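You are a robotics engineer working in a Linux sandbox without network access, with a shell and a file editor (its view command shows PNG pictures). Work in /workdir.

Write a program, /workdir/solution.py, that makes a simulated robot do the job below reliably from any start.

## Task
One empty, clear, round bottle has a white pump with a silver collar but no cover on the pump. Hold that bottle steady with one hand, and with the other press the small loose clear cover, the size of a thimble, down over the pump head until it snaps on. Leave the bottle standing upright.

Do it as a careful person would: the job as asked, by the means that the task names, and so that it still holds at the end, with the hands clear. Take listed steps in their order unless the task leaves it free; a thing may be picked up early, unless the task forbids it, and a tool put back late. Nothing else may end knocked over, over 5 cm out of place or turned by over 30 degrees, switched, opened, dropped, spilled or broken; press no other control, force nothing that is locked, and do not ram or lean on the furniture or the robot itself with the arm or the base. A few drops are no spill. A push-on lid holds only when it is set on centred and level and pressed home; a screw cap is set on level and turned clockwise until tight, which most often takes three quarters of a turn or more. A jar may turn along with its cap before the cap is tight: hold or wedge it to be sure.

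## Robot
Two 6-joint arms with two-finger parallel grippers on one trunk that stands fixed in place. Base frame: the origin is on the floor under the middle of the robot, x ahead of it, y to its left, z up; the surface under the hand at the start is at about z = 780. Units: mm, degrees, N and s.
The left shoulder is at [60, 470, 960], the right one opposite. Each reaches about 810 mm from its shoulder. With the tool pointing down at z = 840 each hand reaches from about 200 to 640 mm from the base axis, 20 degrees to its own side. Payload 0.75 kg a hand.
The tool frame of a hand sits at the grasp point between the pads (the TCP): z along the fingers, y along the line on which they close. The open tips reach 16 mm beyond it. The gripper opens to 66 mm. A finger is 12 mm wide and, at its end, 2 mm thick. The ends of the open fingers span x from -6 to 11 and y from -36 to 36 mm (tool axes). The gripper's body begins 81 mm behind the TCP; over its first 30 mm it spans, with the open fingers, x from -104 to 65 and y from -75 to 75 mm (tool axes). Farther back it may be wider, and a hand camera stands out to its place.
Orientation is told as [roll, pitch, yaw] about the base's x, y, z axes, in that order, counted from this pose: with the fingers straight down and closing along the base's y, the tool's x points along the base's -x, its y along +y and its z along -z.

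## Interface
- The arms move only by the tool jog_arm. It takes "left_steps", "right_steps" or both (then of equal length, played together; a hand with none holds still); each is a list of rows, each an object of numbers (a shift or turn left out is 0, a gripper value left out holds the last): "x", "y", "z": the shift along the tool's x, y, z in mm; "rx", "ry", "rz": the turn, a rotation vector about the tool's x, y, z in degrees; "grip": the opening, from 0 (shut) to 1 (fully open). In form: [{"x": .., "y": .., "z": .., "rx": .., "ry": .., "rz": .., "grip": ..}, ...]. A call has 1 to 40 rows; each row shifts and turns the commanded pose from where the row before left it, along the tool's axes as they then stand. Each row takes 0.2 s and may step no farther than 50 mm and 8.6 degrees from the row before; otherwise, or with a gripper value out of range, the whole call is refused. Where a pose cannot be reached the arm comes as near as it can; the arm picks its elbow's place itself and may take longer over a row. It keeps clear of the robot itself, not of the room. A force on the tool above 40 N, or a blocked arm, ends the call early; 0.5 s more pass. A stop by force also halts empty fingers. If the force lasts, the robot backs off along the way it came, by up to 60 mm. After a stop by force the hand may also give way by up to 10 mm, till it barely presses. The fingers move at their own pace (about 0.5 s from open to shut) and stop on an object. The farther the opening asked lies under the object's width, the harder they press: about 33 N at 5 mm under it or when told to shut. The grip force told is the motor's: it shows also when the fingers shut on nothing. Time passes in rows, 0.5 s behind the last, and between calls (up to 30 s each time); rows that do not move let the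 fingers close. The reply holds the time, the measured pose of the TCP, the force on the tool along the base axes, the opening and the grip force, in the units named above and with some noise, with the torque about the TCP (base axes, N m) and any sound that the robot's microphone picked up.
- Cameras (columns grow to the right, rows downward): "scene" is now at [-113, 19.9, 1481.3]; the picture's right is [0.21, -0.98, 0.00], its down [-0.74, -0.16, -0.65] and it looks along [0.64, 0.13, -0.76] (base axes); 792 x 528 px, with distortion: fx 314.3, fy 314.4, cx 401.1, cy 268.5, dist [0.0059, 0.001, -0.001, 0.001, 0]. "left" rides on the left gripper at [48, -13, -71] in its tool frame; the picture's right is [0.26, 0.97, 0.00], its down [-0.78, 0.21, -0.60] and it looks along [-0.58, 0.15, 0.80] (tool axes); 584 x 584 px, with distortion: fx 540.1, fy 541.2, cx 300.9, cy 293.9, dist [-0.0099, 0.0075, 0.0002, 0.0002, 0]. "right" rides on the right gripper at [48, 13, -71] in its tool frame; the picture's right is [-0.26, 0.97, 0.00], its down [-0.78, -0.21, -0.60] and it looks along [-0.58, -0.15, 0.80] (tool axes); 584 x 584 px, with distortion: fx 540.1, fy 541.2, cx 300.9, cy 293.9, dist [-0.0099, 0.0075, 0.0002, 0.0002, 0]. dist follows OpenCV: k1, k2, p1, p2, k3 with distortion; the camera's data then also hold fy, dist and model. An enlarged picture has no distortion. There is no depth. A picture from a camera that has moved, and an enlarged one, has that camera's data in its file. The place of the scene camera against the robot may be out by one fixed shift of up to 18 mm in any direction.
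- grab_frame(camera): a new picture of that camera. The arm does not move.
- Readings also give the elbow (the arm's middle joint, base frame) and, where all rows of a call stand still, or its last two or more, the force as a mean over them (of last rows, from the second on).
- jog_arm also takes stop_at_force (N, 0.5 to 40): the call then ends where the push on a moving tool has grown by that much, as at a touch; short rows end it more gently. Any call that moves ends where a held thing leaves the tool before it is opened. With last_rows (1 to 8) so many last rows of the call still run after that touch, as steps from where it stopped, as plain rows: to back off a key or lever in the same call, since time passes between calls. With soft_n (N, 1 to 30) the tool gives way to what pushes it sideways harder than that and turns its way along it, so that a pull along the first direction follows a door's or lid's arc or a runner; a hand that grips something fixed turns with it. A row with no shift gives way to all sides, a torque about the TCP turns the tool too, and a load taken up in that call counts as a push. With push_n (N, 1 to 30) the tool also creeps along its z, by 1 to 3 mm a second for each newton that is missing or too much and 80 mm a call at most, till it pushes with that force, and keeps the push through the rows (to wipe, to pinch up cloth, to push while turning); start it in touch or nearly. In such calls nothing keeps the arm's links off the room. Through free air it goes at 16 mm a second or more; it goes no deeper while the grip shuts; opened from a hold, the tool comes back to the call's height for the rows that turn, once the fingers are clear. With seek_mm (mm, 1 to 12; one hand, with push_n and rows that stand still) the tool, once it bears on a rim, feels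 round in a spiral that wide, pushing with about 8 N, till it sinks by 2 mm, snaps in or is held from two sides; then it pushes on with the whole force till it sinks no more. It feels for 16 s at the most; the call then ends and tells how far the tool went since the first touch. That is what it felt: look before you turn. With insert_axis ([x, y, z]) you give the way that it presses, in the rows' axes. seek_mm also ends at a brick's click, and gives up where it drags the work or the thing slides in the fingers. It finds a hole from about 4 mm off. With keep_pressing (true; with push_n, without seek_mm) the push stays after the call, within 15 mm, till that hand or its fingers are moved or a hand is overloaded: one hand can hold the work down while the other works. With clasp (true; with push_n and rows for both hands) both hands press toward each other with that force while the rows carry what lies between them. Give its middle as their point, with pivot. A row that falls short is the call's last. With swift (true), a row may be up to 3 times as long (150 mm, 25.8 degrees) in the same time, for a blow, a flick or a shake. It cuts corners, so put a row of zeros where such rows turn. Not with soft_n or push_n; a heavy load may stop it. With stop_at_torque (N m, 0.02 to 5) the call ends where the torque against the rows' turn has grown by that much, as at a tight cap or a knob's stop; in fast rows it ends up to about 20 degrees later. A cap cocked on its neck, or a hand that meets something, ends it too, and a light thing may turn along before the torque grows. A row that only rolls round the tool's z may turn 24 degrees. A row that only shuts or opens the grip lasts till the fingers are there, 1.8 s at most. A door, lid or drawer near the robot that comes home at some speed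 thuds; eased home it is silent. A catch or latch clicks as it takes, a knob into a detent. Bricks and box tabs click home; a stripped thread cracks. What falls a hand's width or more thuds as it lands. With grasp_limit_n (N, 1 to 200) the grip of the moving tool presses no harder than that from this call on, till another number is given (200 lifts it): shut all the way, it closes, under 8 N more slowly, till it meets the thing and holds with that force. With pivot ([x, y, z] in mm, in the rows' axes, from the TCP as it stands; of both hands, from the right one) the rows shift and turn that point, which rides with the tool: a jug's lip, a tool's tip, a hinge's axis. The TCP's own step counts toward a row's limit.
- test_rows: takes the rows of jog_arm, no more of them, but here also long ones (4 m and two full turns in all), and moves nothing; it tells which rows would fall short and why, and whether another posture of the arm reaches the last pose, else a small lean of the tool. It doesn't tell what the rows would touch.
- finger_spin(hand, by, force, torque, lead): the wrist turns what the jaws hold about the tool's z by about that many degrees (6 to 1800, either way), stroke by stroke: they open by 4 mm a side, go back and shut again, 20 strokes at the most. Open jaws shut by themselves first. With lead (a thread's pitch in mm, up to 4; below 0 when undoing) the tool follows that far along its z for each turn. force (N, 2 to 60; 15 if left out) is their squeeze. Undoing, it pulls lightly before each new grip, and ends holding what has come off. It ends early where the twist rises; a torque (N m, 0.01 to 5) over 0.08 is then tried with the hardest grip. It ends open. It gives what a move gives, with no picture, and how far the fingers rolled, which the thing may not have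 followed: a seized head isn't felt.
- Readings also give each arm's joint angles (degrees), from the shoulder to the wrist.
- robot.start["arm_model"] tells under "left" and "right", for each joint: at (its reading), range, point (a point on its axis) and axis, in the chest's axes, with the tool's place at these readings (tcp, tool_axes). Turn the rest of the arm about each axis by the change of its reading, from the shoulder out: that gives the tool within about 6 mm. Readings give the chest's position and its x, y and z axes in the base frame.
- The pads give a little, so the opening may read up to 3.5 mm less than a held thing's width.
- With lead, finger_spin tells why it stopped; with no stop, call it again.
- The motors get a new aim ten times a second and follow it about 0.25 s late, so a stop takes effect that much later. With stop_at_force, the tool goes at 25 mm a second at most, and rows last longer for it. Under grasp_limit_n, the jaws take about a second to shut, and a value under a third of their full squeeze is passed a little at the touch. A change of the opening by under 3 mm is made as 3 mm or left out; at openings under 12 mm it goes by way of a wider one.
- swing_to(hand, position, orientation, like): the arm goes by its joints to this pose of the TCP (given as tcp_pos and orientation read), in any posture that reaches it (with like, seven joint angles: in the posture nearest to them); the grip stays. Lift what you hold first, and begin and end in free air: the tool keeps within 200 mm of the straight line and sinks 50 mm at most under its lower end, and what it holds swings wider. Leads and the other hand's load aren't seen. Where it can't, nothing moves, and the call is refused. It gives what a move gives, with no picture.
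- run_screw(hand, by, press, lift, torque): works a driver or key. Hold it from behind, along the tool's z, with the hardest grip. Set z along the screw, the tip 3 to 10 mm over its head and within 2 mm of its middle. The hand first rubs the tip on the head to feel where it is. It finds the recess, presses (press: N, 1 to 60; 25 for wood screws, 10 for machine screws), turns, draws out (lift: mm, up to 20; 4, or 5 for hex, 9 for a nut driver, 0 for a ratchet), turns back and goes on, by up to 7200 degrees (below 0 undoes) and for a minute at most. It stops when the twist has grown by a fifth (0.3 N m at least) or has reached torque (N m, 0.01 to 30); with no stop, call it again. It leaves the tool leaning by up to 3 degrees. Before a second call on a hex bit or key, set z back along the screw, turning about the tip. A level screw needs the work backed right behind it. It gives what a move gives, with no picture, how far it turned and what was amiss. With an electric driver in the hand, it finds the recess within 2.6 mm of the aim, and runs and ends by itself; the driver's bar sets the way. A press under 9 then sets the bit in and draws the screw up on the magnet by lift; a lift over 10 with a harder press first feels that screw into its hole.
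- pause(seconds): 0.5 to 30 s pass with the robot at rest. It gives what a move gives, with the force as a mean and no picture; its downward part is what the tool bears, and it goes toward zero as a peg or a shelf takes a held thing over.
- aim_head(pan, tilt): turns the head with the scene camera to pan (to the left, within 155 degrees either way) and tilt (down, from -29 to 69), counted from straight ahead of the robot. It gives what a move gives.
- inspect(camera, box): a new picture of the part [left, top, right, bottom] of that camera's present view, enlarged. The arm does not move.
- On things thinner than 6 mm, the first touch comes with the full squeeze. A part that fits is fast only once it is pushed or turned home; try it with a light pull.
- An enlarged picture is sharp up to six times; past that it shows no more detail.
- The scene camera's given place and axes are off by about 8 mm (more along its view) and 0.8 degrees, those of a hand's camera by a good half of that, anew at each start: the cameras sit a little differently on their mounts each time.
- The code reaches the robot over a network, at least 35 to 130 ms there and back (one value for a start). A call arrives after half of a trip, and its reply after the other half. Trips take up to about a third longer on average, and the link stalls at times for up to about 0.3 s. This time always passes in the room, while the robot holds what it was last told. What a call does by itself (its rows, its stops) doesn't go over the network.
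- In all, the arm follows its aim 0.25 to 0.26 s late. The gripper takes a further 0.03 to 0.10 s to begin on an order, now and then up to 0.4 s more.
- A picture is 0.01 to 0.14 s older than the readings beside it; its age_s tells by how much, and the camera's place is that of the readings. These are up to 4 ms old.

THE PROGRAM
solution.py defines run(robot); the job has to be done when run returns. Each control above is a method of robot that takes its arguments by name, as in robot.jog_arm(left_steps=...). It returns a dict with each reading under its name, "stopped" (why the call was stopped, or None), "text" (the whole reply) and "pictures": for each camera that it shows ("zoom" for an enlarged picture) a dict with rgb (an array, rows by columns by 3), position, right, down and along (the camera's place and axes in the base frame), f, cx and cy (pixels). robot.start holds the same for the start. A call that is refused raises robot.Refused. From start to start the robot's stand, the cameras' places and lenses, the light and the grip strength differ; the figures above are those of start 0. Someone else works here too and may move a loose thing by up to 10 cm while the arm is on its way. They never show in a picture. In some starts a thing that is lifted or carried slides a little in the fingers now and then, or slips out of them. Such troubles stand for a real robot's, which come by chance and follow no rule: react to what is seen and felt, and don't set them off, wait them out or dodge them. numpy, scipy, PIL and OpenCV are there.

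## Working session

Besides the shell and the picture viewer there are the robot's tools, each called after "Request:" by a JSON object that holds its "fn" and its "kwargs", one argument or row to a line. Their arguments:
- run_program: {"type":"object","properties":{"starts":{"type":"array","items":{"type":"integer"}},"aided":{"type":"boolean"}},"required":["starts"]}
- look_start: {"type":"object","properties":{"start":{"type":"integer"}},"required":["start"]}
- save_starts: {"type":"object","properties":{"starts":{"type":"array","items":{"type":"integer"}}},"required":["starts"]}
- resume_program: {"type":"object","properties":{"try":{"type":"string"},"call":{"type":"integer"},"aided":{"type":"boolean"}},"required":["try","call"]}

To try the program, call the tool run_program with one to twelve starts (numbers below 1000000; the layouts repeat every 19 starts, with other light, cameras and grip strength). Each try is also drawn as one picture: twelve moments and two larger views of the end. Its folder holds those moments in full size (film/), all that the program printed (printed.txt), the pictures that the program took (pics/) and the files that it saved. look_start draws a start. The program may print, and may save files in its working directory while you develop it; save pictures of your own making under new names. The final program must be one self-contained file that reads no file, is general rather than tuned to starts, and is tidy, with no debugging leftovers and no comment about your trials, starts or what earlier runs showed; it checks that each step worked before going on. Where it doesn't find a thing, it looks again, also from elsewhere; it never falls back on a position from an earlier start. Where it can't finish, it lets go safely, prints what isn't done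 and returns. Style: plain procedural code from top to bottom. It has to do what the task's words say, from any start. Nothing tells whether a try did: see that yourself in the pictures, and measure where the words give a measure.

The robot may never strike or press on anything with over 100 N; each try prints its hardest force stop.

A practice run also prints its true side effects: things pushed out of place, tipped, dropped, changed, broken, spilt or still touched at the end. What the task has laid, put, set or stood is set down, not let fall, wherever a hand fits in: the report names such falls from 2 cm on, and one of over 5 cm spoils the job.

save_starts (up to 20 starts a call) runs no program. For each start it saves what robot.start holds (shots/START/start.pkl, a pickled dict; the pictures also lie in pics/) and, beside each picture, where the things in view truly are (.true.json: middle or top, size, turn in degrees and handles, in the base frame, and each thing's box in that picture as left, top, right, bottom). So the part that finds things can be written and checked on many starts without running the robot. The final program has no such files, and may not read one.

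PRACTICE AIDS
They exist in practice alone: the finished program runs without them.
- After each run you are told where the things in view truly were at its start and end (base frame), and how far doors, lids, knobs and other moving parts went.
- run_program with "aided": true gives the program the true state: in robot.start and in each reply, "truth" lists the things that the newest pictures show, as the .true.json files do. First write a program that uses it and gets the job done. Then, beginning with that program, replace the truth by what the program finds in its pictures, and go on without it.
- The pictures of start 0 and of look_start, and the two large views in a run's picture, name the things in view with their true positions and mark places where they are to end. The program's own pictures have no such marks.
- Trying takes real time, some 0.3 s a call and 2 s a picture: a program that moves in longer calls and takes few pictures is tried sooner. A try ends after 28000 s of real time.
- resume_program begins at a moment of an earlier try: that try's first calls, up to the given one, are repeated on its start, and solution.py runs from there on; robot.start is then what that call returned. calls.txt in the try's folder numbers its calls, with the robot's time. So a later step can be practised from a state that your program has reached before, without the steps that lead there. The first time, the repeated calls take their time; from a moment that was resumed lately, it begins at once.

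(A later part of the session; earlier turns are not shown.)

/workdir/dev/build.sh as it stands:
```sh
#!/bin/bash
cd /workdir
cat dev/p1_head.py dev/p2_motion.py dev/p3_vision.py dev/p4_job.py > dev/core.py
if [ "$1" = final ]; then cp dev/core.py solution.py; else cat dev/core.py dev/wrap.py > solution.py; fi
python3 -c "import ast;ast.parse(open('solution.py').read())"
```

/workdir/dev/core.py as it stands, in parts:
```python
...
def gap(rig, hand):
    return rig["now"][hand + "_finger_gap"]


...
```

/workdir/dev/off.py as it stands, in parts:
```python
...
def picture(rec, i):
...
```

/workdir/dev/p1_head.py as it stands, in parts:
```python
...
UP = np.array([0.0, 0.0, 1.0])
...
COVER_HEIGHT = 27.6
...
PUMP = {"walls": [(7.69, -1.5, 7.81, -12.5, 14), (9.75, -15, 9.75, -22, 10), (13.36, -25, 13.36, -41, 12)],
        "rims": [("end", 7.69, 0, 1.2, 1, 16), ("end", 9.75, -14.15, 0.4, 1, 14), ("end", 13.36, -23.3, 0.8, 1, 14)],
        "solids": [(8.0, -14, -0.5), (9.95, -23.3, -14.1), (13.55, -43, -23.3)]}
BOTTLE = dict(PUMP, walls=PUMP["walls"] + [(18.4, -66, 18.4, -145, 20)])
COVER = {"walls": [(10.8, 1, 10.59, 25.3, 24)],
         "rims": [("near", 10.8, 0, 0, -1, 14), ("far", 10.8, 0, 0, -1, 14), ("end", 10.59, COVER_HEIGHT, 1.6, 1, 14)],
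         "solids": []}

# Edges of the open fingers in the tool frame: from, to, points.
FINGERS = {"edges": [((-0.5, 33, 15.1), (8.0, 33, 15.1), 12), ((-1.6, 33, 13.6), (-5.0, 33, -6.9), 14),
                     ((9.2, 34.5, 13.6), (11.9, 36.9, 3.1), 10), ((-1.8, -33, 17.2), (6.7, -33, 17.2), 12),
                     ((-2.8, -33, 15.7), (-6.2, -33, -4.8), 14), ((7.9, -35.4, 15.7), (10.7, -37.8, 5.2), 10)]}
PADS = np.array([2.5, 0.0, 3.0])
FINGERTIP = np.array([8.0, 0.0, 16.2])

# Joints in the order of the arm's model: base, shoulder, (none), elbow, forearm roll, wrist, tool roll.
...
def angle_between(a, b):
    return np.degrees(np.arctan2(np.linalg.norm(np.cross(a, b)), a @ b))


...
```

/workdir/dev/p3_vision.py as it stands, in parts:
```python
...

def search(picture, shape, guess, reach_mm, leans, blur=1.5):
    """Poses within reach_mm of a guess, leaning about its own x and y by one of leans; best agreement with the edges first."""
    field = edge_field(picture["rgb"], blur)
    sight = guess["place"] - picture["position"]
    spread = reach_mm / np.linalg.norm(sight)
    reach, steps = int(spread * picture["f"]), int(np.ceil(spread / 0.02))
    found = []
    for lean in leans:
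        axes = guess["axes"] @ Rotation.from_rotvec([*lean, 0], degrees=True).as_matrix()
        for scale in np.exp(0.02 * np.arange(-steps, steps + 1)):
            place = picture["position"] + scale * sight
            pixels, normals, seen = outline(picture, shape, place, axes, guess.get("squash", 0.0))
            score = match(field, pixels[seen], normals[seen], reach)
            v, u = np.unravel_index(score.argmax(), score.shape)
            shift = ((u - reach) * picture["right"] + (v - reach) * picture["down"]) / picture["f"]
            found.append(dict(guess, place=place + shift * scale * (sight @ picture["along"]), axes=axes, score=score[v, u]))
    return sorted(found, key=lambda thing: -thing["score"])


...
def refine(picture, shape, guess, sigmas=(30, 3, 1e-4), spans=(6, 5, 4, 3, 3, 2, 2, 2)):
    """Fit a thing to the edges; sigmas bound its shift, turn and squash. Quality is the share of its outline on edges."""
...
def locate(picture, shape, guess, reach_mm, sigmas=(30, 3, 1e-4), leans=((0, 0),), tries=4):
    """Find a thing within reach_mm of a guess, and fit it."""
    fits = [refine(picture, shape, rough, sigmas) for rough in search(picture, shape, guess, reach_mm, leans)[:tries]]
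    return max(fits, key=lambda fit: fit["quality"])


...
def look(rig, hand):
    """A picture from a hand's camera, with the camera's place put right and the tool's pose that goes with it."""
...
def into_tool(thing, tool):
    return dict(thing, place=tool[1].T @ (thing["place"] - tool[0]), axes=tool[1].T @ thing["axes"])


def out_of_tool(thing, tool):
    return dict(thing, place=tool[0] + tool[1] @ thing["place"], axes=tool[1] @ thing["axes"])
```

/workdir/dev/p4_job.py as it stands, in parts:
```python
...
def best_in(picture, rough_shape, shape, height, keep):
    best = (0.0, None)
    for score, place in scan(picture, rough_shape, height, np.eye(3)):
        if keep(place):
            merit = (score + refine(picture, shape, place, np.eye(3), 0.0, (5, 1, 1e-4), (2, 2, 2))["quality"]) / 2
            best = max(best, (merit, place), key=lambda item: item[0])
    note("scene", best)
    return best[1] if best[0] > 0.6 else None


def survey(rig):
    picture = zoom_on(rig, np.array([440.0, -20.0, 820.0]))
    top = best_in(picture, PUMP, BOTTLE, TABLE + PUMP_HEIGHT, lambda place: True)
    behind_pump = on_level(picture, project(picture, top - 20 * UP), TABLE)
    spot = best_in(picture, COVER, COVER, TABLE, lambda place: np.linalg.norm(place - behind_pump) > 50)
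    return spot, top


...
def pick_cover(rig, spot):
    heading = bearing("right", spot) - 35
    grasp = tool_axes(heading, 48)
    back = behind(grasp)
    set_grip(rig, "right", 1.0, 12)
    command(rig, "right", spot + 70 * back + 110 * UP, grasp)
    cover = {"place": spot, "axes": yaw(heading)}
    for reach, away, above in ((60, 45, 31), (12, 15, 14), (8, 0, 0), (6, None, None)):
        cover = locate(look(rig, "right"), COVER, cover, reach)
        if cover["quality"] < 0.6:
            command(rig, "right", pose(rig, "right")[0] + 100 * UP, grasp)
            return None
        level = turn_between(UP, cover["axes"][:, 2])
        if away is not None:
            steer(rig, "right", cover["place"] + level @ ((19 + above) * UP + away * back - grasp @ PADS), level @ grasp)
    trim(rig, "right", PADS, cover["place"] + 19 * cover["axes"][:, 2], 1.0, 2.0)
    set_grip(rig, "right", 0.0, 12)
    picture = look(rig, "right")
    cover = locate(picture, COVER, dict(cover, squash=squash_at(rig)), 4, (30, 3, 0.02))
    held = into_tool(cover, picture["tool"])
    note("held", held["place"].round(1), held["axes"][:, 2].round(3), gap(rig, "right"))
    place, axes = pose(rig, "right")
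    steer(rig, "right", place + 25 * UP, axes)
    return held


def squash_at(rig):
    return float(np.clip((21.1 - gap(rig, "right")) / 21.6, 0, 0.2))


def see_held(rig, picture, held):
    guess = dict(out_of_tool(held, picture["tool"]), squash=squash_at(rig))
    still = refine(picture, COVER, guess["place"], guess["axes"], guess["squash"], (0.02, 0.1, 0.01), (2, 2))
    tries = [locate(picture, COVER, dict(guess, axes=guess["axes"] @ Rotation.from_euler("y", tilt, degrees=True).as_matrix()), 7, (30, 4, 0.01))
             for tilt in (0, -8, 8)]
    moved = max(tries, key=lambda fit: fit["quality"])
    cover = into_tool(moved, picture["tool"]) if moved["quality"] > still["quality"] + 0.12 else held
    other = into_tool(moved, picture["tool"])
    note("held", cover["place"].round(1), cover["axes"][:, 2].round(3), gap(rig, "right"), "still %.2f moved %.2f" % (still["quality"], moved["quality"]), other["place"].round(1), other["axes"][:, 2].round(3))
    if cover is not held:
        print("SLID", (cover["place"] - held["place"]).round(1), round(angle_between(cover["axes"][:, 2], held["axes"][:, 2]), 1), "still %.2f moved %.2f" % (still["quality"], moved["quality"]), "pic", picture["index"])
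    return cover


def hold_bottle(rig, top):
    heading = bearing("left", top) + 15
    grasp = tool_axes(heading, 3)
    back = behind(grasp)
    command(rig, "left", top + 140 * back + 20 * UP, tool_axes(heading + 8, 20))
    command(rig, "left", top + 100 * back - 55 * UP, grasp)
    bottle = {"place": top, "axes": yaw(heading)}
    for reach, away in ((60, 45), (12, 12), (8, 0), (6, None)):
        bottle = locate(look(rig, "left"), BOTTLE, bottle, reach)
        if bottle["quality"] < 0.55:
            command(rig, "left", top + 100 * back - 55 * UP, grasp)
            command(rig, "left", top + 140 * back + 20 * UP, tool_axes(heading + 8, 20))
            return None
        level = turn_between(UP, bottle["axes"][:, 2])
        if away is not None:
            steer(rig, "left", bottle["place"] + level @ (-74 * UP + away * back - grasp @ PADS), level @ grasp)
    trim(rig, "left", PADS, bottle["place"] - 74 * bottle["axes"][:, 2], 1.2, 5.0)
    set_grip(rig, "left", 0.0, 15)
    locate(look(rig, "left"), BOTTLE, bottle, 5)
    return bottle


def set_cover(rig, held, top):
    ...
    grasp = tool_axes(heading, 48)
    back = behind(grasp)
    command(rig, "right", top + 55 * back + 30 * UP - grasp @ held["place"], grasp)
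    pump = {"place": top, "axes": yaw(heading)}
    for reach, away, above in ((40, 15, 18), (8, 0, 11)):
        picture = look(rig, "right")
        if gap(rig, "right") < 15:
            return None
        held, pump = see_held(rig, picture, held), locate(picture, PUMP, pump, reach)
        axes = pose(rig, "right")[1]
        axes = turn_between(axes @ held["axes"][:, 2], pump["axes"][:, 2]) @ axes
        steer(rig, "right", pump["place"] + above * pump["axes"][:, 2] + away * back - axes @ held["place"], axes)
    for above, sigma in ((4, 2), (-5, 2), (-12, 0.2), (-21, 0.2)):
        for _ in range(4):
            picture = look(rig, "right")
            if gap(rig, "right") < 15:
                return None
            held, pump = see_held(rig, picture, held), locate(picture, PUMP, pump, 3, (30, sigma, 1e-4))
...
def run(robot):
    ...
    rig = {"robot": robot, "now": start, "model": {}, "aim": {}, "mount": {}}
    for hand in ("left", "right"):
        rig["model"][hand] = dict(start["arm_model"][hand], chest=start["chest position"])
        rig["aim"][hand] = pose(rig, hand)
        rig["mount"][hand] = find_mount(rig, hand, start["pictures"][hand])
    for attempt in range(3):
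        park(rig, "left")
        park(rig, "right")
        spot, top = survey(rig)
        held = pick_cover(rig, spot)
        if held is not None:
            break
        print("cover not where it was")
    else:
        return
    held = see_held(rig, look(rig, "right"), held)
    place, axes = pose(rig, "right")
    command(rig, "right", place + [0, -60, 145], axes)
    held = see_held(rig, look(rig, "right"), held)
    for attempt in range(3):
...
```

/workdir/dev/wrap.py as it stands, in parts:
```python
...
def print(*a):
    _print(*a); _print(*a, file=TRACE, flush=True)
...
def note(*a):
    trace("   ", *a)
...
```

```bash
cd /workdir && python3 - <<'E'
s=open('dev/p1_head.py').read()
s=s.replace('''         "solids": []}

# Edges''','''         "solids": []}
NEAR_COVER = {"walls": COVER["walls"] + [(9.8, 2, 9.35, 24, 12)],
              "rims": [("near", 10.8, 0, 0, -1, 20), ("far", 9.8, 0.4, 0, -1, 20), ("end", 10.59, COVER_HEIGHT, 1.6, 1, 20),
                       ("far", 8.9, 26.6, 0, 1, 12), ("near", 9.2, 26.8, 0, 1, 12)],
              "solids": []}
SIDEWAYS = [(angle, 0) for angle in range(-9, 10, 3)]
FORE_AND_AFT = [(0, angle) for angle in range(-16, 17, 4)]

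# Edges''')
open('dev/p1_head.py','w').write(s)
s=open('dev/p3_vision.py').read()
s=s.replace("leans, blur=1.5):","leans, blur=1.3):")
open('dev/p3_vision.py','w').write(s)
s=open('dev/p4_job.py').read()
s=s.replace('''refine(picture, shape, place, np.eye(3), 0.0, (5, 1, 1e-4), (2, 2, 2))''','''refine(picture, shape, {"place": place, "axes": np.eye(3)}, (5, 1, 1e-4), (2, 2, 2))''')
s=s.replace("spot + 70 * back + 110 * UP, grasp)","spot + 100 * back + 70 * UP, grasp)")
old=s[s.index('def see_held'):s.index('def hold_bottle')]
new='''def see_held(rig, picture, held):
    guess = dict(out_of_tool(held, picture["tool"]), squash=squash_at(rig))
    still = refine(picture, NEAR_COVER, guess, (0.05, 0.2, 0.01), (2, 2))
    moved = locate(picture, NEAR_COVER, guess, 10, (30, 4, 0.01), FORE_AND_AFT, 6)
    other = into_tool(moved, picture["tool"])
    cover = other if moved["quality"] > still["quality"] + 0.1 else held
    note("held", cover["place"].round(1), cover["axes"][:, 2].round(3), gap(rig, "right"), "still %.2f moved %.2f" % (still["quality"], moved["quality"]), other["place"].round(1), other["axes"][:, 2].round(3))
    if cover is not held:
        print("SLID", (held["axes"].T @ (cover["place"] - held["place"])).round(1), round(angle_between(cover["axes"][:, 2], held["axes"][:, 2]), 1), "still %.2f moved %.2f" % (still["quality"], moved["quality"]), "pic", picture["index"])
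    return cover


'''
s=s.replace(old,new)
s=s.replace('''bottle = locate(look(rig, "left"), BOTTLE, bottle, reach)
''','''bottle = locate(look(rig, "left"), BOTTLE, bottle, reach, leans=SIDEWAYS if reach > 20 else [(0, 0)], tries=6)
''')
s=s.replace('''held, pump = see_held(rig, picture, held), locate(picture, PUMP, pump, reach)
''','''held, pump = see_held(rig, picture, held), locate(picture, PUMP, pump, reach, leans=SIDEWAYS if reach > 20 else [(0, 0)])
''')
s=s.replace('''        spot, top = survey(rig)
    pump =''','''        spot, top = survey(rig)
    else:
        return
    pump =''')
open('dev/p4_job.py','w').write(s)
E
dev/build.sh
```

```text
(no output)
```

Request:
{"fn": "run_program", "kwargs": {
  "starts": [7,8,9,11,13,14,15,16,18,19,20,21],
  "aided": true
}}

```text
start 7: the program ran to its end; ended at 91 s after 78 calls; force stops 0; side effects: none; picture: runs/012_start7/film.png
truly, at the start (base frame, mm): round bottle middle [500.0, -20.0, 843.0], turned -90.0 degrees; treatment pump middle [500.0, -20.0, 853.0], turned -90.0 degrees; clear round bottle pump head middle [500.0, -20.0, 925.0], slid to -0.0 (shut 0.0, open 5.0); overcap middle [340.0, -50.0, 794.0], turned -90.0 degrees; round bottle middle [517.0, 161.0, 799.0], turned 2.0 degrees; round bottle middle [555.0, 161.0, 799.0], turned 2.0 degrees; round bottle middle [593.0, 162.0, 799.0], turned 1.0 degrees; round bottle middle [630.0, 164.0, 799.0], turned -179.0 degrees; overcap middle [503.0, 485.0, 914.0], turned -78.0 degrees; clear square bottle pump head middle [503.0, 485.0, 916.0], slid to -0.0 (shut 0.0, open 5.0); short treatment pump middle [503.0, 485.0, 848.0], turned -78.0 degrees
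truly, at the end (base frame, mm): round bottle middle [503.0, -17.0, 843.0], turned -88.0 degrees; treatment pump middle [503.0, -17.0, 853.0], turned -88.0 degrees; overcap middle [503.0, -17.0, 923.0], turned -57.0 degrees; clear round bottle pump head middle [503.0, -17.0, 925.0], slid to -0.0 (shut 0.0, open 5.0); round bottle middle [517.0, 161.0, 799.0], turned 2.0 degrees; round bottle middle [555.0, 161.0, 799.0], turned 2.0 degrees; round bottle middle [593.0, 162.0, 799.0], turned 1.0 degrees; round bottle middle [630.0, 164.0, 799.0], turned -179.0 degrees; drip tray middle [575.0, -345.0, 791.0], turned -90.0 degrees; lotion sample bottle middle [627.0, -397.0, 846.0], turned -90.0 degrees
truly, parts that move: clear round bottle pump head slides from 0 (shut) to 5 (open) mm: -0 at the start, -0 to -0 on the way, -0 at the end; clear square bottle pump head slides from 0 (shut) to 5 (open) mm: -0 at the start, -0 to -0 on the way, -0 at the end; clear lotion sample bottle pump head slides from 0 (shut) to 5 (open) mm: -0 at the start, -0 to -0 on the way, -0 at the end; brown slim bottle pump head slides from 0 (shut) to 5 (open) mm: -0 at the start, -0 to -0 on the way, -0 at the end
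SLID [0.3 0.1 0.2] 1.0 still 0.68 moved 0.83 pic 7
  CALL 71 press_cover/bear_down/command STOP None ['heard: snap']
press 20 [-11.9, -12.5, 17.1]
RESULT snapped True
END [503. -17. 923.] 0 [503. -17. 853.] 0 calls 78 pics 26

start 8: the program ran to its end; ended at 91 s after 79 calls; force stops 0; side effects: none; picture: runs/012_start8/film.png
truly, at the start (base frame, mm): round bottle middle [500.0, -70.0, 843.0], turned -90.0 degrees; treatment pump middle [500.0, -70.0, 853.0], turned -90.0 degrees; overcap middle [627.0, -447.0, 927.0], turned -90.0 degrees; clear lotion sample bottle pump head middle [627.0, -447.0, 929.0], slid to -0.0 (shut 0.0, open 5.0); treatment pump middle [627.0, -447.0, 857.0], turned -90.0 degrees; clear round bottle pump head middle [500.0, -70.0, 925.0], slid to -0.0 (shut 0.0, open 5.0); drip tray middle [575.0, -395.0, 791.0], turned -90.0 degrees; lotion sample bottle middle [627.0, -447.0, 846.0], turned -90.0 degrees; overcap middle [340.0, -100.0, 794.0], turned -90.0 degrees; round bottle middle [517.0, 111.0, 799.0], turned 2.0 degrees; round bottle middle [555.0, 111.0, 799.0], turned 2.0 degrees; small beaker middle [615.0, -575.0, 808.0], turned -105.0 degrees; round bottle middle [593.0, 112.0, 799.0], turned 1.0 degrees; stirring paddle middle [486.0, -660.0, 784.0], turned -87.0 degrees; scale tare key middle [775.0, -420.0, 803.0], slid to -0.0 (shut 0.0, open 2.0); round bottle middle [630.0, 114.0, 799.0], turned -179.0 degrees
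truly, at the end (base frame, mm): round bottle middle [502.0, -68.0, 843.0], turned -91.0 degrees; treatment pump middle [502.0, -68.0, 853.0], turned -91.0 degrees; overcap middle [502.0, -68.0, 923.0], turned -59.0 degrees; clear round bottle pump head middle [502.0, -68.0, 925.0], slid to -0.0 (shut 0.0, open 5.0); round bottle middle [517.0, 111.0, 799.0], turned 2.0 degrees; round bottle middle [555.0, 111.0, 799.0], turned 2.0 degrees; round bottle middle [593.0, 112.0, 799.0], turned 1.0 degrees; round bottle middle [630.0, 114.0, 799.0], turned -179.0 degrees; drip tray middle [575.0, -395.0, 791.0], turned -90.0 degrees; lotion sample bottle middle [627.0, -447.0, 846.0], turned -90.0 degrees
truly, parts that move: clear lotion sample bottle pump head slides from 0 (shut) to 5 (open) mm: -0 at the start, -0 to -0 on the way, -0 at the end; clear round bottle pump head slides from 0 (shut) to 5 (open) mm: -0 at the start, -0 to -0 on the way, -0 at the end; scale tare key slides from 0 (shut) to 2 (open) mm: -0 at the start, -0 to -0 on the way, -0 at the end; clear square bottle pump head slides from 0 (shut) to 5 (open) mm: -0 at the start, -0 to -0 on the way, -0 at the end
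SLID [-0.1  0.  -2.4] 0.2 still 0.28 moved 0.55 pic 14
  CALL 72 press_cover/bear_down/command STOP None ['heard: snap']
press 12 [-2.0, -2.1, 13.4]
RESULT snapped True
END [502. -68. 923.] 0 [502. -68. 853.] 0 calls 79 pics 24

start 9: the program ran to its end; ended at 93 s after 80 calls; force stops 0; side effects: none; picture: runs/012_start9/film.png
truly, at the start (base frame, mm): round bottle middle [550.0, -70.0, 843.0], turned -90.0 degrees; treatment pump middle [550.0, -70.0, 853.0], turned -90.0 degrees; clear round bottle pump head middle [550.0, -70.0, 925.0], slid to -0.0 (shut 0.0, open 5.0); overcap middle [390.0, -100.0, 794.0], turned -90.0 degrees; round bottle middle [567.0, 111.0, 799.0], turned 2.0 degrees; round bottle middle [605.0, 111.0, 799.0], turned 2.0 degrees
truly, at the end (base frame, mm): round bottle middle [551.0, -68.0, 843.0], turned -86.0 degrees; treatment pump middle [551.0, -68.0, 853.0], turned -86.0 degrees; overcap middle [551.0, -68.0, 924.0], turned -43.0 degrees; clear round bottle pump head middle [551.0, -68.0, 925.0], slid to -0.0 (shut 0.0, open 5.0); round bottle middle [567.0, 111.0, 799.0], turned 2.0 degrees; round bottle middle [605.0, 111.0, 799.0], turned 2.0 degrees; round bottle middle [643.0, 112.0, 799.0], turned 1.0 degrees; round bottle middle [680.0, 114.0, 799.0], turned -179.0 degrees; drip tray middle [625.0, -395.0, 791.0], turned -90.0 degrees; lotion sample bottle middle [677.0, -447.0, 846.0], turned -90.0 degrees
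truly, parts that move: clear round bottle pump head slides from 0 (shut) to 5 (open) mm: -0 at the start, -0 to -0 on the way, -0 at the end; clear square bottle pump head slides from 0 (shut) to 5 (open) mm: -0 at the start, -0 to -0 on the way, -0 at the end; clear lotion sample bottle pump head slides from 0 (shut) to 5 (open) mm: -0 at the start, -0 to -0 on the way, -0 at the end; scale tare key slides from 0 (shut) to 2 (open) mm: -0 at the start, -0 to -0 on the way, -0 at the end
SLID [ 0.2 -0.1 -2.5] 0.2 still 0.32 moved 0.68 pic 8
  CALL 73 press_cover/bear_down/command STOP None ['heard: snap']
press 12 [0.6, -0.1, 16.6]
RESULT snapped True
END [551. -68. 924.] 0 [551. -68. 853.] 0 calls 80 pics 26

start 11: the program ran to its end; ended at 88 s after 79 calls; force stops 0; side effects: none; picture: runs/012_start11/film.png
truly, at the start (base frame, mm): round bottle middle [500.0, -70.0, 843.0], turned -90.0 degrees; treatment pump middle [500.0, -70.0, 853.0], turned -90.0 degrees; clear round bottle pump head middle [500.0, -70.0, 925.0], slid to -0.0 (shut 0.0, open 5.0); overcap middle [340.0, -100.0, 794.0], turned -90.0 degrees; overcap middle [627.0, -447.0, 927.0], turned -90.0 degrees; clear lotion sample bottle pump head middle [627.0, -447.0, 929.0], slid to -0.0 (shut 0.0, open 5.0); round bottle middle [517.0, 111.0, 799.0], turned 2.0 degrees; treatment pump middle [627.0, -447.0, 857.0], turned -90.0 degrees; drip tray middle [575.0, -395.0, 791.0], turned -90.0 degrees; round bottle middle [555.0, 111.0, 799.0], turned 2.0 degrees; lotion sample bottle middle [627.0, -447.0, 846.0], turned -90.0 degrees; round bottle middle [593.0, 112.0, 799.0], turned 1.0 degrees; overcap middle [503.0, 435.0, 914.0], turned -78.0 degrees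; clear square bottle pump head middle [503.0, 435.0, 916.0], slid to -0.0 (shut 0.0, open 5.0)
truly, at the end (base frame, mm): round bottle middle [503.0, -68.0, 843.0], turned -88.0 degrees; treatment pump middle [503.0, -68.0, 853.0], turned -88.0 degrees; overcap middle [503.0, -68.0, 923.0], turned -59.0 degrees; clear round bottle pump head middle [503.0, -68.0, 925.0], slid to -0.0 (shut 0.0, open 5.0); round bottle middle [517.0, 111.0, 799.0], turned 2.0 degrees; round bottle middle [555.0, 111.0, 799.0], turned 2.0 degrees; round bottle middle [593.0, 112.0, 799.0], turned 1.0 degrees; round bottle middle [630.0, 114.0, 799.0], turned -179.0 degrees; drip tray middle [575.0, -395.0, 791.0], turned -90.0 degrees; lotion sample bottle middle [627.0, -447.0, 846.0], turned -90.0 degrees
truly, parts that move: clear round bottle pump head slides from 0 (shut) to 5 (open) mm: -0 at the start, -0 to -0 on the way, -0 at the end; clear lotion sample bottle pump head slides from 0 (shut) to 5 (open) mm: -0 at the start, -0 to -0 on the way, -0 at the end; clear square bottle pump head slides from 0 (shut) to 5 (open) mm: -0 at the start, -0 to -0 on the way, -0 at the end
SLID [-0.  0. -0.] 1.4 still 0.72 moved 0.85 pic 8
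  CALL 72 press_cover/bear_down/command STOP None ['heard: snap']
press 12 [-2.8, -2.6, 12.8]
RESULT snapped True
END [503. -68. 923.] 0 [503. -68. 853.] 0 calls 79 pics 24

start 13: the program ran to its end; ended at 90 s after 75 calls; force stops 0; side effects: none; picture: runs/012_start13/film.png
truly, at the start (base frame, mm): round bottle middle [500.0, -20.0, 843.0], turned -90.0 degrees; treatment pump middle [500.0, -20.0, 853.0], turned -90.0 degrees; clear round bottle pump head middle [500.0, -20.0, 925.0], slid to -0.0 (shut 0.0, open 5.0); overcap middle [340.0, -50.0, 794.0], turned -90.0 degrees; round bottle middle [517.0, 161.0, 799.0], turned 2.0 degrees; round bottle middle [555.0, 161.0, 799.0], turned 2.0 degrees; drip tray middle [575.0, -345.0, 791.0], turned -90.0 degrees; treatment pump middle [627.0, -397.0, 857.0], turned -90.0 degrees; round bottle middle [593.0, 162.0, 799.0], turned 1.0 degrees; lotion sample bottle middle [627.0, -397.0, 846.0], turned -90.0 degrees
truly, at the end (base frame, mm): round bottle middle [500.0, -19.0, 843.0], turned -91.0 degrees; treatment pump middle [500.0, -19.0, 853.0], turned -91.0 degrees; overcap middle [500.0, -19.0, 923.0], turned -62.0 degrees; clear round bottle pump head middle [500.0, -19.0, 925.0], slid to -0.0 (shut 0.0, open 5.0); round bottle middle [517.0, 161.0, 799.0], turned 2.0 degrees; round bottle middle [555.0, 161.0, 799.0], turned 2.0 degrees; round bottle middle [593.0, 162.0, 799.0], turned 1.0 degrees; round bottle middle [630.0, 164.0, 799.0], turned -179.0 degrees; drip tray middle [575.0, -345.0, 791.0], turned -90.0 degrees; lotion sample bottle middle [627.0, -397.0, 846.0], turned -90.0 degrees
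truly, parts that move: clear round bottle pump head slides from 0 (shut) to 5 (open) mm: -0 at the start, -0 to -0 on the way, -0 at the end; clear square bottle pump head slides from 0 (shut) to 5 (open) mm: -0 at the start, -0 to -0 on the way, -0 at the end
  CALL 68 press_cover/bear_down/command STOP None ['heard: snap']
press 16 [-10.4, -13.5, 14.2]
RESULT snapped True
END [500. -19. 923.] 0 [500. -19. 853.] 0 calls 75 pics 23

start 14: the program ran to its end; ended at 69 s after 51 calls; force stops 0; side effects: pump clear overcap is still touched; picture: runs/012_start14/film.png
truly, at the start (base frame, mm): round bottle middle [500.0, -70.0, 843.0], turned -90.0 degrees; treatment pump middle [500.0, -70.0, 853.0], turned -90.0 degrees; clear round bottle pump head middle [500.0, -70.0, 925.0], slid to -0.0 (shut 0.0, open 5.0); overcap middle [340.0, -100.0, 794.0], turned -90.0 degrees; round bottle middle [517.0, 111.0, 799.0], turned 2.0 degrees; overcap middle [627.0, -447.0, 927.0], turned -90.0 degrees; clear lotion sample bottle pump head middle [627.0, -447.0, 929.0], slid to -0.0 (shut 0.0, open 5.0); treatment pump middle [627.0, -447.0, 857.0], turned -90.0 degrees; round bottle middle [555.0, 111.0, 799.0], turned 2.0 degrees; drip tray middle [575.0, -395.0, 791.0], turned -90.0 degrees; round bottle middle [593.0, 112.0, 799.0], turned 1.0 degrees; lotion sample bottle middle [627.0, -447.0, 846.0], turned -90.0 degrees
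truly, at the end (base frame, mm): round bottle middle [500.0, -70.0, 843.0], turned -90.0 degrees; treatment pump middle [500.0, -70.0, 853.0], turned -90.0 degrees; overcap middle [341.0, -168.0, 958.0], turned -90.0 degrees; clear round bottle pump head middle [500.0, -70.0, 925.0], slid to -0.0 (shut 0.0, open 5.0); short treatment pump middle [503.0, 435.0, 848.0], turned -78.0 degrees; square bottle middle [503.0, 435.0, 838.0], turned -78.0 degrees; round bottle middle [517.0, 111.0, 799.0], turned 2.0 degrees; drip tray middle [575.0, -395.0, 791.0], turned -90.0 degrees; round bottle middle [555.0, 111.0, 799.0], turned 2.0 degrees; slim bottle middle [595.0, 410.0, 854.0], turned -90.0 degrees; overcap middle [627.0, -447.0, 927.0], turned -90.0 degrees; clear lotion sample bottle pump head middle [627.0, -447.0, 929.0], slid to -0.0 (shut 0.0, open 5.0); treatment pump middle [627.0, -447.0, 857.0], turned -90.0 degrees; slim bottle middle [585.0, 475.0, 854.0], turned -90.0 degrees; round bottle middle [593.0, 112.0, 799.0], turned 1.0 degrees; lotion sample bottle middle [627.0, -447.0, 846.0], turned -90.0 degrees
truly, parts that move: clear round bottle pump head slides from 0 (shut) to 5 (open) mm: -0 at the start, -0 to -0 on the way, -0 at the end; clear lotion sample bottle pump head slides from 0 (shut) to 5 (open) mm: -0 at the start, -0 to -0 on the way, -0 at the end; brown slim bottle pump head slides from 0 (shut) to 5 (open) mm: -0 at the start, -0 to -0 on the way, -0 at the end
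SLID [0.4 0.1 0.1] 1.3 still 0.56 moved 0.82 pic 7
bottle not where it was
bottle not where it was
bottle not where it was
END [ 341. -168.  958.] 1 [500. -70. 853.] 0 calls 51 pics 18

start 15: the program ran to its end; ended at 68 s after 50 calls; force stops 0; side effects: pump clear overcap is still touched; picture: runs/012_start15/film.png
truly, at the start (base frame, mm): round bottle middle [500.0, -20.0, 843.0], turned -90.0 degrees; treatment pump middle [500.0, -20.0, 853.0], turned -90.0 degrees; overcap middle [340.0, -50.0, 794.0], turned -90.0 degrees; clear round bottle pump head middle [500.0, -20.0, 925.0], slid to -0.0 (shut 0.0, open 5.0); round bottle middle [517.0, 161.0, 799.0], turned 2.0 degrees; round bottle middle [555.0, 161.0, 799.0], turned 2.0 degrees; round bottle middle [593.0, 162.0, 799.0], turned 1.0 degrees
truly, at the end (base frame, mm): round bottle middle [500.0, -20.0, 843.0], turned -90.0 degrees; treatment pump middle [500.0, -20.0, 853.0], turned -90.0 degrees; overcap middle [337.0, -106.0, 958.0], turned -86.0 degrees; clear round bottle pump head middle [500.0, -20.0, 925.0], slid to -0.0 (shut 0.0, open 5.0); round bottle middle [517.0, 161.0, 799.0], turned 2.0 degrees; round bottle middle [555.0, 161.0, 799.0], turned 2.0 degrees; square bottle middle [503.0, 485.0, 838.0], turned -78.0 degrees; drip tray middle [575.0, -345.0, 791.0], turned -90.0 degrees; round bottle middle [593.0, 162.0, 799.0], turned 1.0 degrees; clear lotion sample bottle pump head middle [627.0, -397.0, 929.0], slid to -0.0 (shut 0.0, open 5.0); overcap middle [627.0, -397.0, 927.0], turned -90.0 degrees; treatment pump middle [627.0, -397.0, 857.0], turned -90.0 degrees; slim bottle middle [595.0, 460.0, 854.0], turned -90.0 degrees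; lotion sample bottle middle [627.0, -397.0, 846.0], turned -90.0 degrees; round bottle middle [630.0, 164.0, 799.0], turned -179.0 degrees
truly, parts that move: clear round bottle pump head slides from 0 (shut) to 5 (open) mm: -0 at the start, -0 to -0 on the way, -0 at the end; clear square bottle pump head slides from 0 (shut) to 5 (open) mm: -0 at the start, -0 to -0 on the way, -0 at the end; clear lotion sample bottle pump head slides from 0 (shut) to 5 (open) mm: -0 at the start, -0 to -0 on the way, -0 at the end
bottle not where it was
bottle not where it was
bottle not where it was
END [ 337. -106.  958.] 1 [500. -20. 853.] 0 calls 50 pics 18

start 16: the program ran to its end; ended at 117 s after 102 calls; force stops 0; side effects: none; picture: runs/012_start16/film.png
truly, at the start (base frame, mm): round bottle middle [500.0, -70.0, 843.0], turned -90.0 degrees; treatment pump middle [500.0, -70.0, 853.0], turned -90.0 degrees; clear round bottle pump head middle [500.0, -70.0, 925.0], slid to -0.0 (shut 0.0, open 5.0); overcap middle [340.0, -100.0, 794.0], turned -90.0 degrees; round bottle middle [517.0, 111.0, 799.0], turned 2.0 degrees; round bottle middle [555.0, 111.0, 799.0], turned 2.0 degrees; round bottle middle [593.0, 112.0, 799.0], turned 1.0 degrees; round bottle middle [630.0, 114.0, 799.0], turned -179.0 degrees; overcap middle [503.0, 435.0, 914.0], turned -78.0 degrees; clear square bottle pump head middle [503.0, 435.0, 916.0], slid to -0.0 (shut 0.0, open 5.0); short treatment pump middle [503.0, 435.0, 848.0], turned -78.0 degrees
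truly, at the end (base frame, mm): round bottle middle [500.0, -68.0, 843.0], turned -89.0 degrees; treatment pump middle [500.0, -68.0, 853.0], turned -89.0 degrees; overcap middle [500.0, -68.0, 923.0], turned -55.0 degrees; clear round bottle pump head middle [501.0, -68.0, 925.0], slid to -0.0 (shut 0.0, open 5.0); round bottle middle [517.0, 111.0, 799.0], turned 2.0 degrees; round bottle middle [555.0, 111.0, 799.0], turned 2.0 degrees; round bottle middle [593.0, 112.0, 799.0], turned 1.0 degrees; round bottle middle [630.0, 114.0, 799.0], turned -179.0 degrees; drip tray middle [575.0, -395.0, 791.0], turned -90.0 degrees; clear lotion sample bottle pump head middle [627.0, -447.0, 929.0], slid to -0.0 (shut 0.0, open 5.0); lotion sample bottle middle [627.0, -447.0, 846.0], turned -90.0 degrees
truly, parts that move: clear round bottle pump head slides from 0 (shut) to 5 (open) mm: -0 at the start, -0 to -0 on the way, -0 at the end; clear square bottle pump head slides from 0 (shut) to 5 (open) mm: -0 at the start, -0 to -0 on the way, -0 at the end; brown slim bottle pump head slides from 0 (shut) to 5 (open) mm: -0 at the start, -0 to -0 on the way, -0 at the end; clear lotion sample bottle pump head slides from 0 (shut) to 5 (open) mm: -0 at the start, -0 to -0 on the way, -0 at the end; scale tare key slides from 0 (shut) to 2 (open) mm: -0 at the start, -0 to -0 on the way, -0 at the end
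SLID [0.2 0.2 0.2] 0.9 still 0.69 moved 0.83 pic 7
bottle not where it was
  CALL 95 press_cover/bear_down/command STOP None ['heard: snap']
press 16 [1.1, 2.0, 20.4]
RESULT snapped True
END [500. -68. 923.] 0 [500. -68. 853.] 0 calls 102 pics 30

start 18: the program ran to its end; ended at 101 s after 84 calls; force stops 0; side effects: none; picture: runs/012_start18/film.png
truly, at the start (base frame, mm): round bottle middle [500.0, -70.0, 843.0], turned -90.0 degrees; treatment pump middle [500.0, -70.0, 853.0], turned -90.0 degrees; clear round bottle pump head middle [500.0, -70.0, 925.0], slid to -0.0 (shut 0.0, open 5.0); round bottle middle [517.0, 111.0, 799.0], turned 2.0 degrees; overcap middle [340.0, -100.0, 794.0], turned -90.0 degrees; round bottle middle [555.0, 111.0, 799.0], turned 2.0 degrees; round bottle middle [593.0, 112.0, 799.0], turned 1.0 degrees; round bottle middle [630.0, 114.0, 799.0], turned -179.0 degrees; overcap middle [503.0, 435.0, 914.0], turned -78.0 degrees; clear square bottle pump head middle [503.0, 435.0, 916.0], slid to -0.0 (shut 0.0, open 5.0); short treatment pump middle [503.0, 435.0, 848.0], turned -78.0 degrees; square bottle middle [503.0, 435.0, 838.0], turned -78.0 degrees; slim bottle middle [595.0, 410.0, 854.0], turned -90.0 degrees
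truly, at the end (base frame, mm): round bottle middle [502.0, -68.0, 843.0], turned -90.0 degrees; treatment pump middle [502.0, -68.0, 853.0], turned -90.0 degrees; overcap middle [502.0, -68.0, 923.0], turned -66.0 degrees; clear round bottle pump head middle [502.0, -68.0, 925.0], slid to -0.0 (shut 0.0, open 5.0); round bottle middle [517.0, 111.0, 799.0], turned 2.0 degrees; round bottle middle [555.0, 111.0, 799.0], turned 2.0 degrees; round bottle middle [593.0, 112.0, 799.0], turned 1.0 degrees; round bottle middle [630.0, 114.0, 799.0], turned -179.0 degrees; drip tray middle [575.0, -395.0, 791.0], turned -90.0 degrees; lotion sample bottle middle [627.0, -447.0, 846.0], turned -90.0 degrees
truly, parts that move: clear round bottle pump head slides from 0 (shut) to 5 (open) mm: -0 at the start, -0 to -0 on the way, -0 at the end; clear square bottle pump head slides from 0 (shut) to 5 (open) mm: -0 at the start, -0 to -0 on the way, -0 at the end; clear lotion sample bottle pump head slides from 0 (shut) to 5 (open) mm: -0 at the start, -0 to -0 on the way, -0 at the end
  CALL 77 press_cover/bear_down/command STOP None ['heard: snap']
press 24 [-9.6, -8.8, 23.4]
RESULT snapped True
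END [502. -68. 923.] 0 [502. -68. 853.] 0 calls 84 pics 26

start 19: the program ran to its end; ended at 86 s after 71 calls; force stops 0; side effects: none; picture: runs/012_start19/film.png
truly, at the start (base frame, mm): round bottle middle [550.0, -70.0, 843.0], turned -90.0 degrees; treatment pump middle [550.0, -70.0, 853.0], turned -90.0 degrees; clear round bottle pump head middle [550.0, -70.0, 925.0], slid to -0.0 (shut 0.0, open 5.0); overcap middle [390.0, -100.0, 794.0], turned -90.0 degrees; round bottle middle [567.0, 111.0, 799.0], turned 2.0 degrees; round bottle middle [605.0, 111.0, 799.0], turned 2.0 degrees; round bottle middle [643.0, 112.0, 799.0], turned 1.0 degrees
truly, at the end (base frame, mm): round bottle middle [551.0, -68.0, 843.0], turned -86.0 degrees; treatment pump middle [551.0, -68.0, 853.0], turned -86.0 degrees; overcap middle [551.0, -68.0, 924.0], turned -64.0 degrees; clear round bottle pump head middle [551.0, -68.0, 925.0], slid to -0.0 (shut 0.0, open 5.0); round bottle middle [567.0, 111.0, 799.0], turned 2.0 degrees; round bottle middle [605.0, 111.0, 799.0], turned 2.0 degrees; round bottle middle [643.0, 112.0, 799.0], turned 1.0 degrees; round bottle middle [680.0, 114.0, 799.0], turned -179.0 degrees; drip tray middle [625.0, -395.0, 791.0], turned -90.0 degrees; lotion sample bottle middle [677.0, -447.0, 846.0], turned -90.0 degrees
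truly, parts that move: clear round bottle pump head slides from 0 (shut) to 5 (open) mm: -0 at the start, -0 to -0 on the way, -0 at the end; clear square bottle pump head slides from 0 (shut) to 5 (open) mm: -0 at the start, -0 to -0 on the way, -0 at the end; clear lotion sample bottle pump head slides from 0 (shut) to 5 (open) mm: -0 at the start, -0 to -0 on the way, -0 at the end; scale tare key slides from 0 (shut) to 2 (open) mm: -0 at the start, -0 to -0 on the way, -0 at the end
  CALL 64 press_cover/bear_down/command STOP None ['heard: snap']
press 16 [-1.0, -1.2, 17.6]
RESULT snapped True
END [551. -68. 924.] 0 [551. -68. 853.] 0 calls 71 pics 23

start 20: the program ran to its end; ended at 108 s after 88 calls; force stops 0; side effects: none; picture: runs/012_start20/film.png
truly, at the start (base frame, mm): round bottle middle [500.0, -20.0, 843.0], turned -90.0 degrees; treatment pump middle [500.0, -20.0, 853.0], turned -90.0 degrees; clear round bottle pump head middle [500.0, -20.0, 925.0], slid to -0.0 (shut 0.0, open 5.0); overcap middle [340.0, -50.0, 794.0], turned -90.0 degrees; round bottle middle [517.0, 161.0, 799.0], turned 2.0 degrees; round bottle middle [555.0, 161.0, 799.0], turned 2.0 degrees; round bottle middle [593.0, 162.0, 799.0], turned 1.0 degrees; round bottle middle [630.0, 164.0, 799.0], turned -179.0 degrees
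truly, at the end (base frame, mm): round bottle middle [502.0, -19.0, 843.0], turned -89.0 degrees; treatment pump middle [502.0, -19.0, 853.0], turned -89.0 degrees; overcap middle [502.0, -19.0, 923.0], turned -60.0 degrees; clear round bottle pump head middle [502.0, -19.0, 925.0], slid to -0.0 (shut 0.0, open 5.0); round bottle middle [517.0, 161.0, 799.0], turned 2.0 degrees; round bottle middle [555.0, 161.0, 799.0], turned 2.0 degrees; round bottle middle [593.0, 162.0, 799.0], turned 1.0 degrees; round bottle middle [630.0, 164.0, 799.0], turned -179.0 degrees; drip tray middle [575.0, -345.0, 791.0], turned -90.0 degrees; lotion sample bottle middle [627.0, -397.0, 846.0], turned -90.0 degrees
truly, parts that move: clear round bottle pump head slides from 0 (shut) to 5 (open) mm: -0 at the start, -0 to -0 on the way, -0 at the end; clear square bottle pump head slides from 0 (shut) to 5 (open) mm: -0 at the start, -0 to -0 on the way, -0 at the end; clear lotion sample bottle pump head slides from 0 (shut) to 5 (open) mm: -0 at the start, -0 to -0 on the way, -0 at the end; brown slim bottle pump head slides from 0 (shut) to 5 (open) mm: -0 at the start, -0 to -0 on the way, -0 at the end
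SLID [-0.5 -0.1 -0.1] 0.3 still 0.53 moved 0.70 pic 14
  CALL 81 press_cover/bear_down/command STOP None ['heard: snap']
press 24 [-3.3, -3.9, 26.1]
RESULT snapped True
END [502. -19. 923.] 0 [502. -19. 853.] 0 calls 88 pics 25

start 21: the program ran to its end; ended at 99 s after 84 calls; force stops 0; side effects: none; picture: runs/012_start21/film.png
truly, at the start (base frame, mm): round bottle middle [500.0, -70.0, 843.0], turned -90.0 degrees; treatment pump middle [500.0, -70.0, 853.0], turned -90.0 degrees; clear round bottle pump head middle [500.0, -70.0, 925.0], slid to -0.0 (shut 0.0, open 5.0); overcap middle [340.0, -100.0, 794.0], turned -90.0 degrees; round bottle middle [517.0, 111.0, 799.0], turned 2.0 degrees; round bottle middle [555.0, 111.0, 799.0], turned 2.0 degrees; round bottle middle [593.0, 112.0, 799.0], turned 1.0 degrees; round bottle middle [630.0, 114.0, 799.0], turned -179.0 degrees; overcap middle [503.0, 435.0, 914.0], turned -78.0 degrees; clear square bottle pump head middle [503.0, 435.0, 916.0], slid to -0.0 (shut 0.0, open 5.0); short treatment pump middle [503.0, 435.0, 848.0], turned -78.0 degrees; square bottle middle [503.0, 435.0, 838.0], turned -78.0 degrees
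truly, at the end (base frame, mm): round bottle middle [501.0, -69.0, 843.0], turned -88.0 degrees; treatment pump middle [501.0, -69.0, 853.0], turned -88.0 degrees; overcap middle [501.0, -69.0, 924.0], turned -66.0 degrees; clear round bottle pump head middle [501.0, -69.0, 925.0], slid to -0.0 (shut 0.0, open 5.0); round bottle middle [517.0, 111.0, 799.0], turned 2.0 degrees; round bottle middle [555.0, 111.0, 799.0], turned 2.0 degrees; round bottle middle [593.0, 112.0, 799.0], turned 1.0 degrees; round bottle middle [630.0, 114.0, 799.0], turned -179.0 degrees; drip tray middle [575.0, -395.0, 791.0], turned -90.0 degrees; clear lotion sample bottle pump head middle [627.0, -447.0, 929.0], slid to -0.0 (shut 0.0, open 5.0); lotion sample bottle middle [627.0, -447.0, 846.0], turned -90.0 degrees
truly, parts that move: clear round bottle pump head slides from 0 (shut) to 5 (open) mm: -0 at the start, -0 to 1.4 on the way, -0 at the end; clear square bottle pump head slides from 0 (shut) to 5 (open) mm: -0 at the start, -0 to -0 on the way, -0 at the end; clear lotion sample bottle pump head slides from 0 (shut) to 5 (open) mm: -0 at the start, -0 to -0 on the way, -0 at the end; brown slim bottle pump head slides from 0 (shut) to 5 (open) mm: -0 at the start, -0 to -0 on the way, -0 at the end
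SLID [-0.2  0.  -2.3] 0.5 still 0.36 moved 0.71 pic 8
SLID [-0.4  0.   1.1] 0.9 still 0.38 moved 0.58 pic 22
  CALL 77 press_cover/bear_down/command STOP None ['heard: snap']
press 20 [-3.6, -4.9, 23.6]
RESULT snapped True
END [501. -69. 924.] 0 [501. -69. 853.] 0 calls 84 pics 26
```

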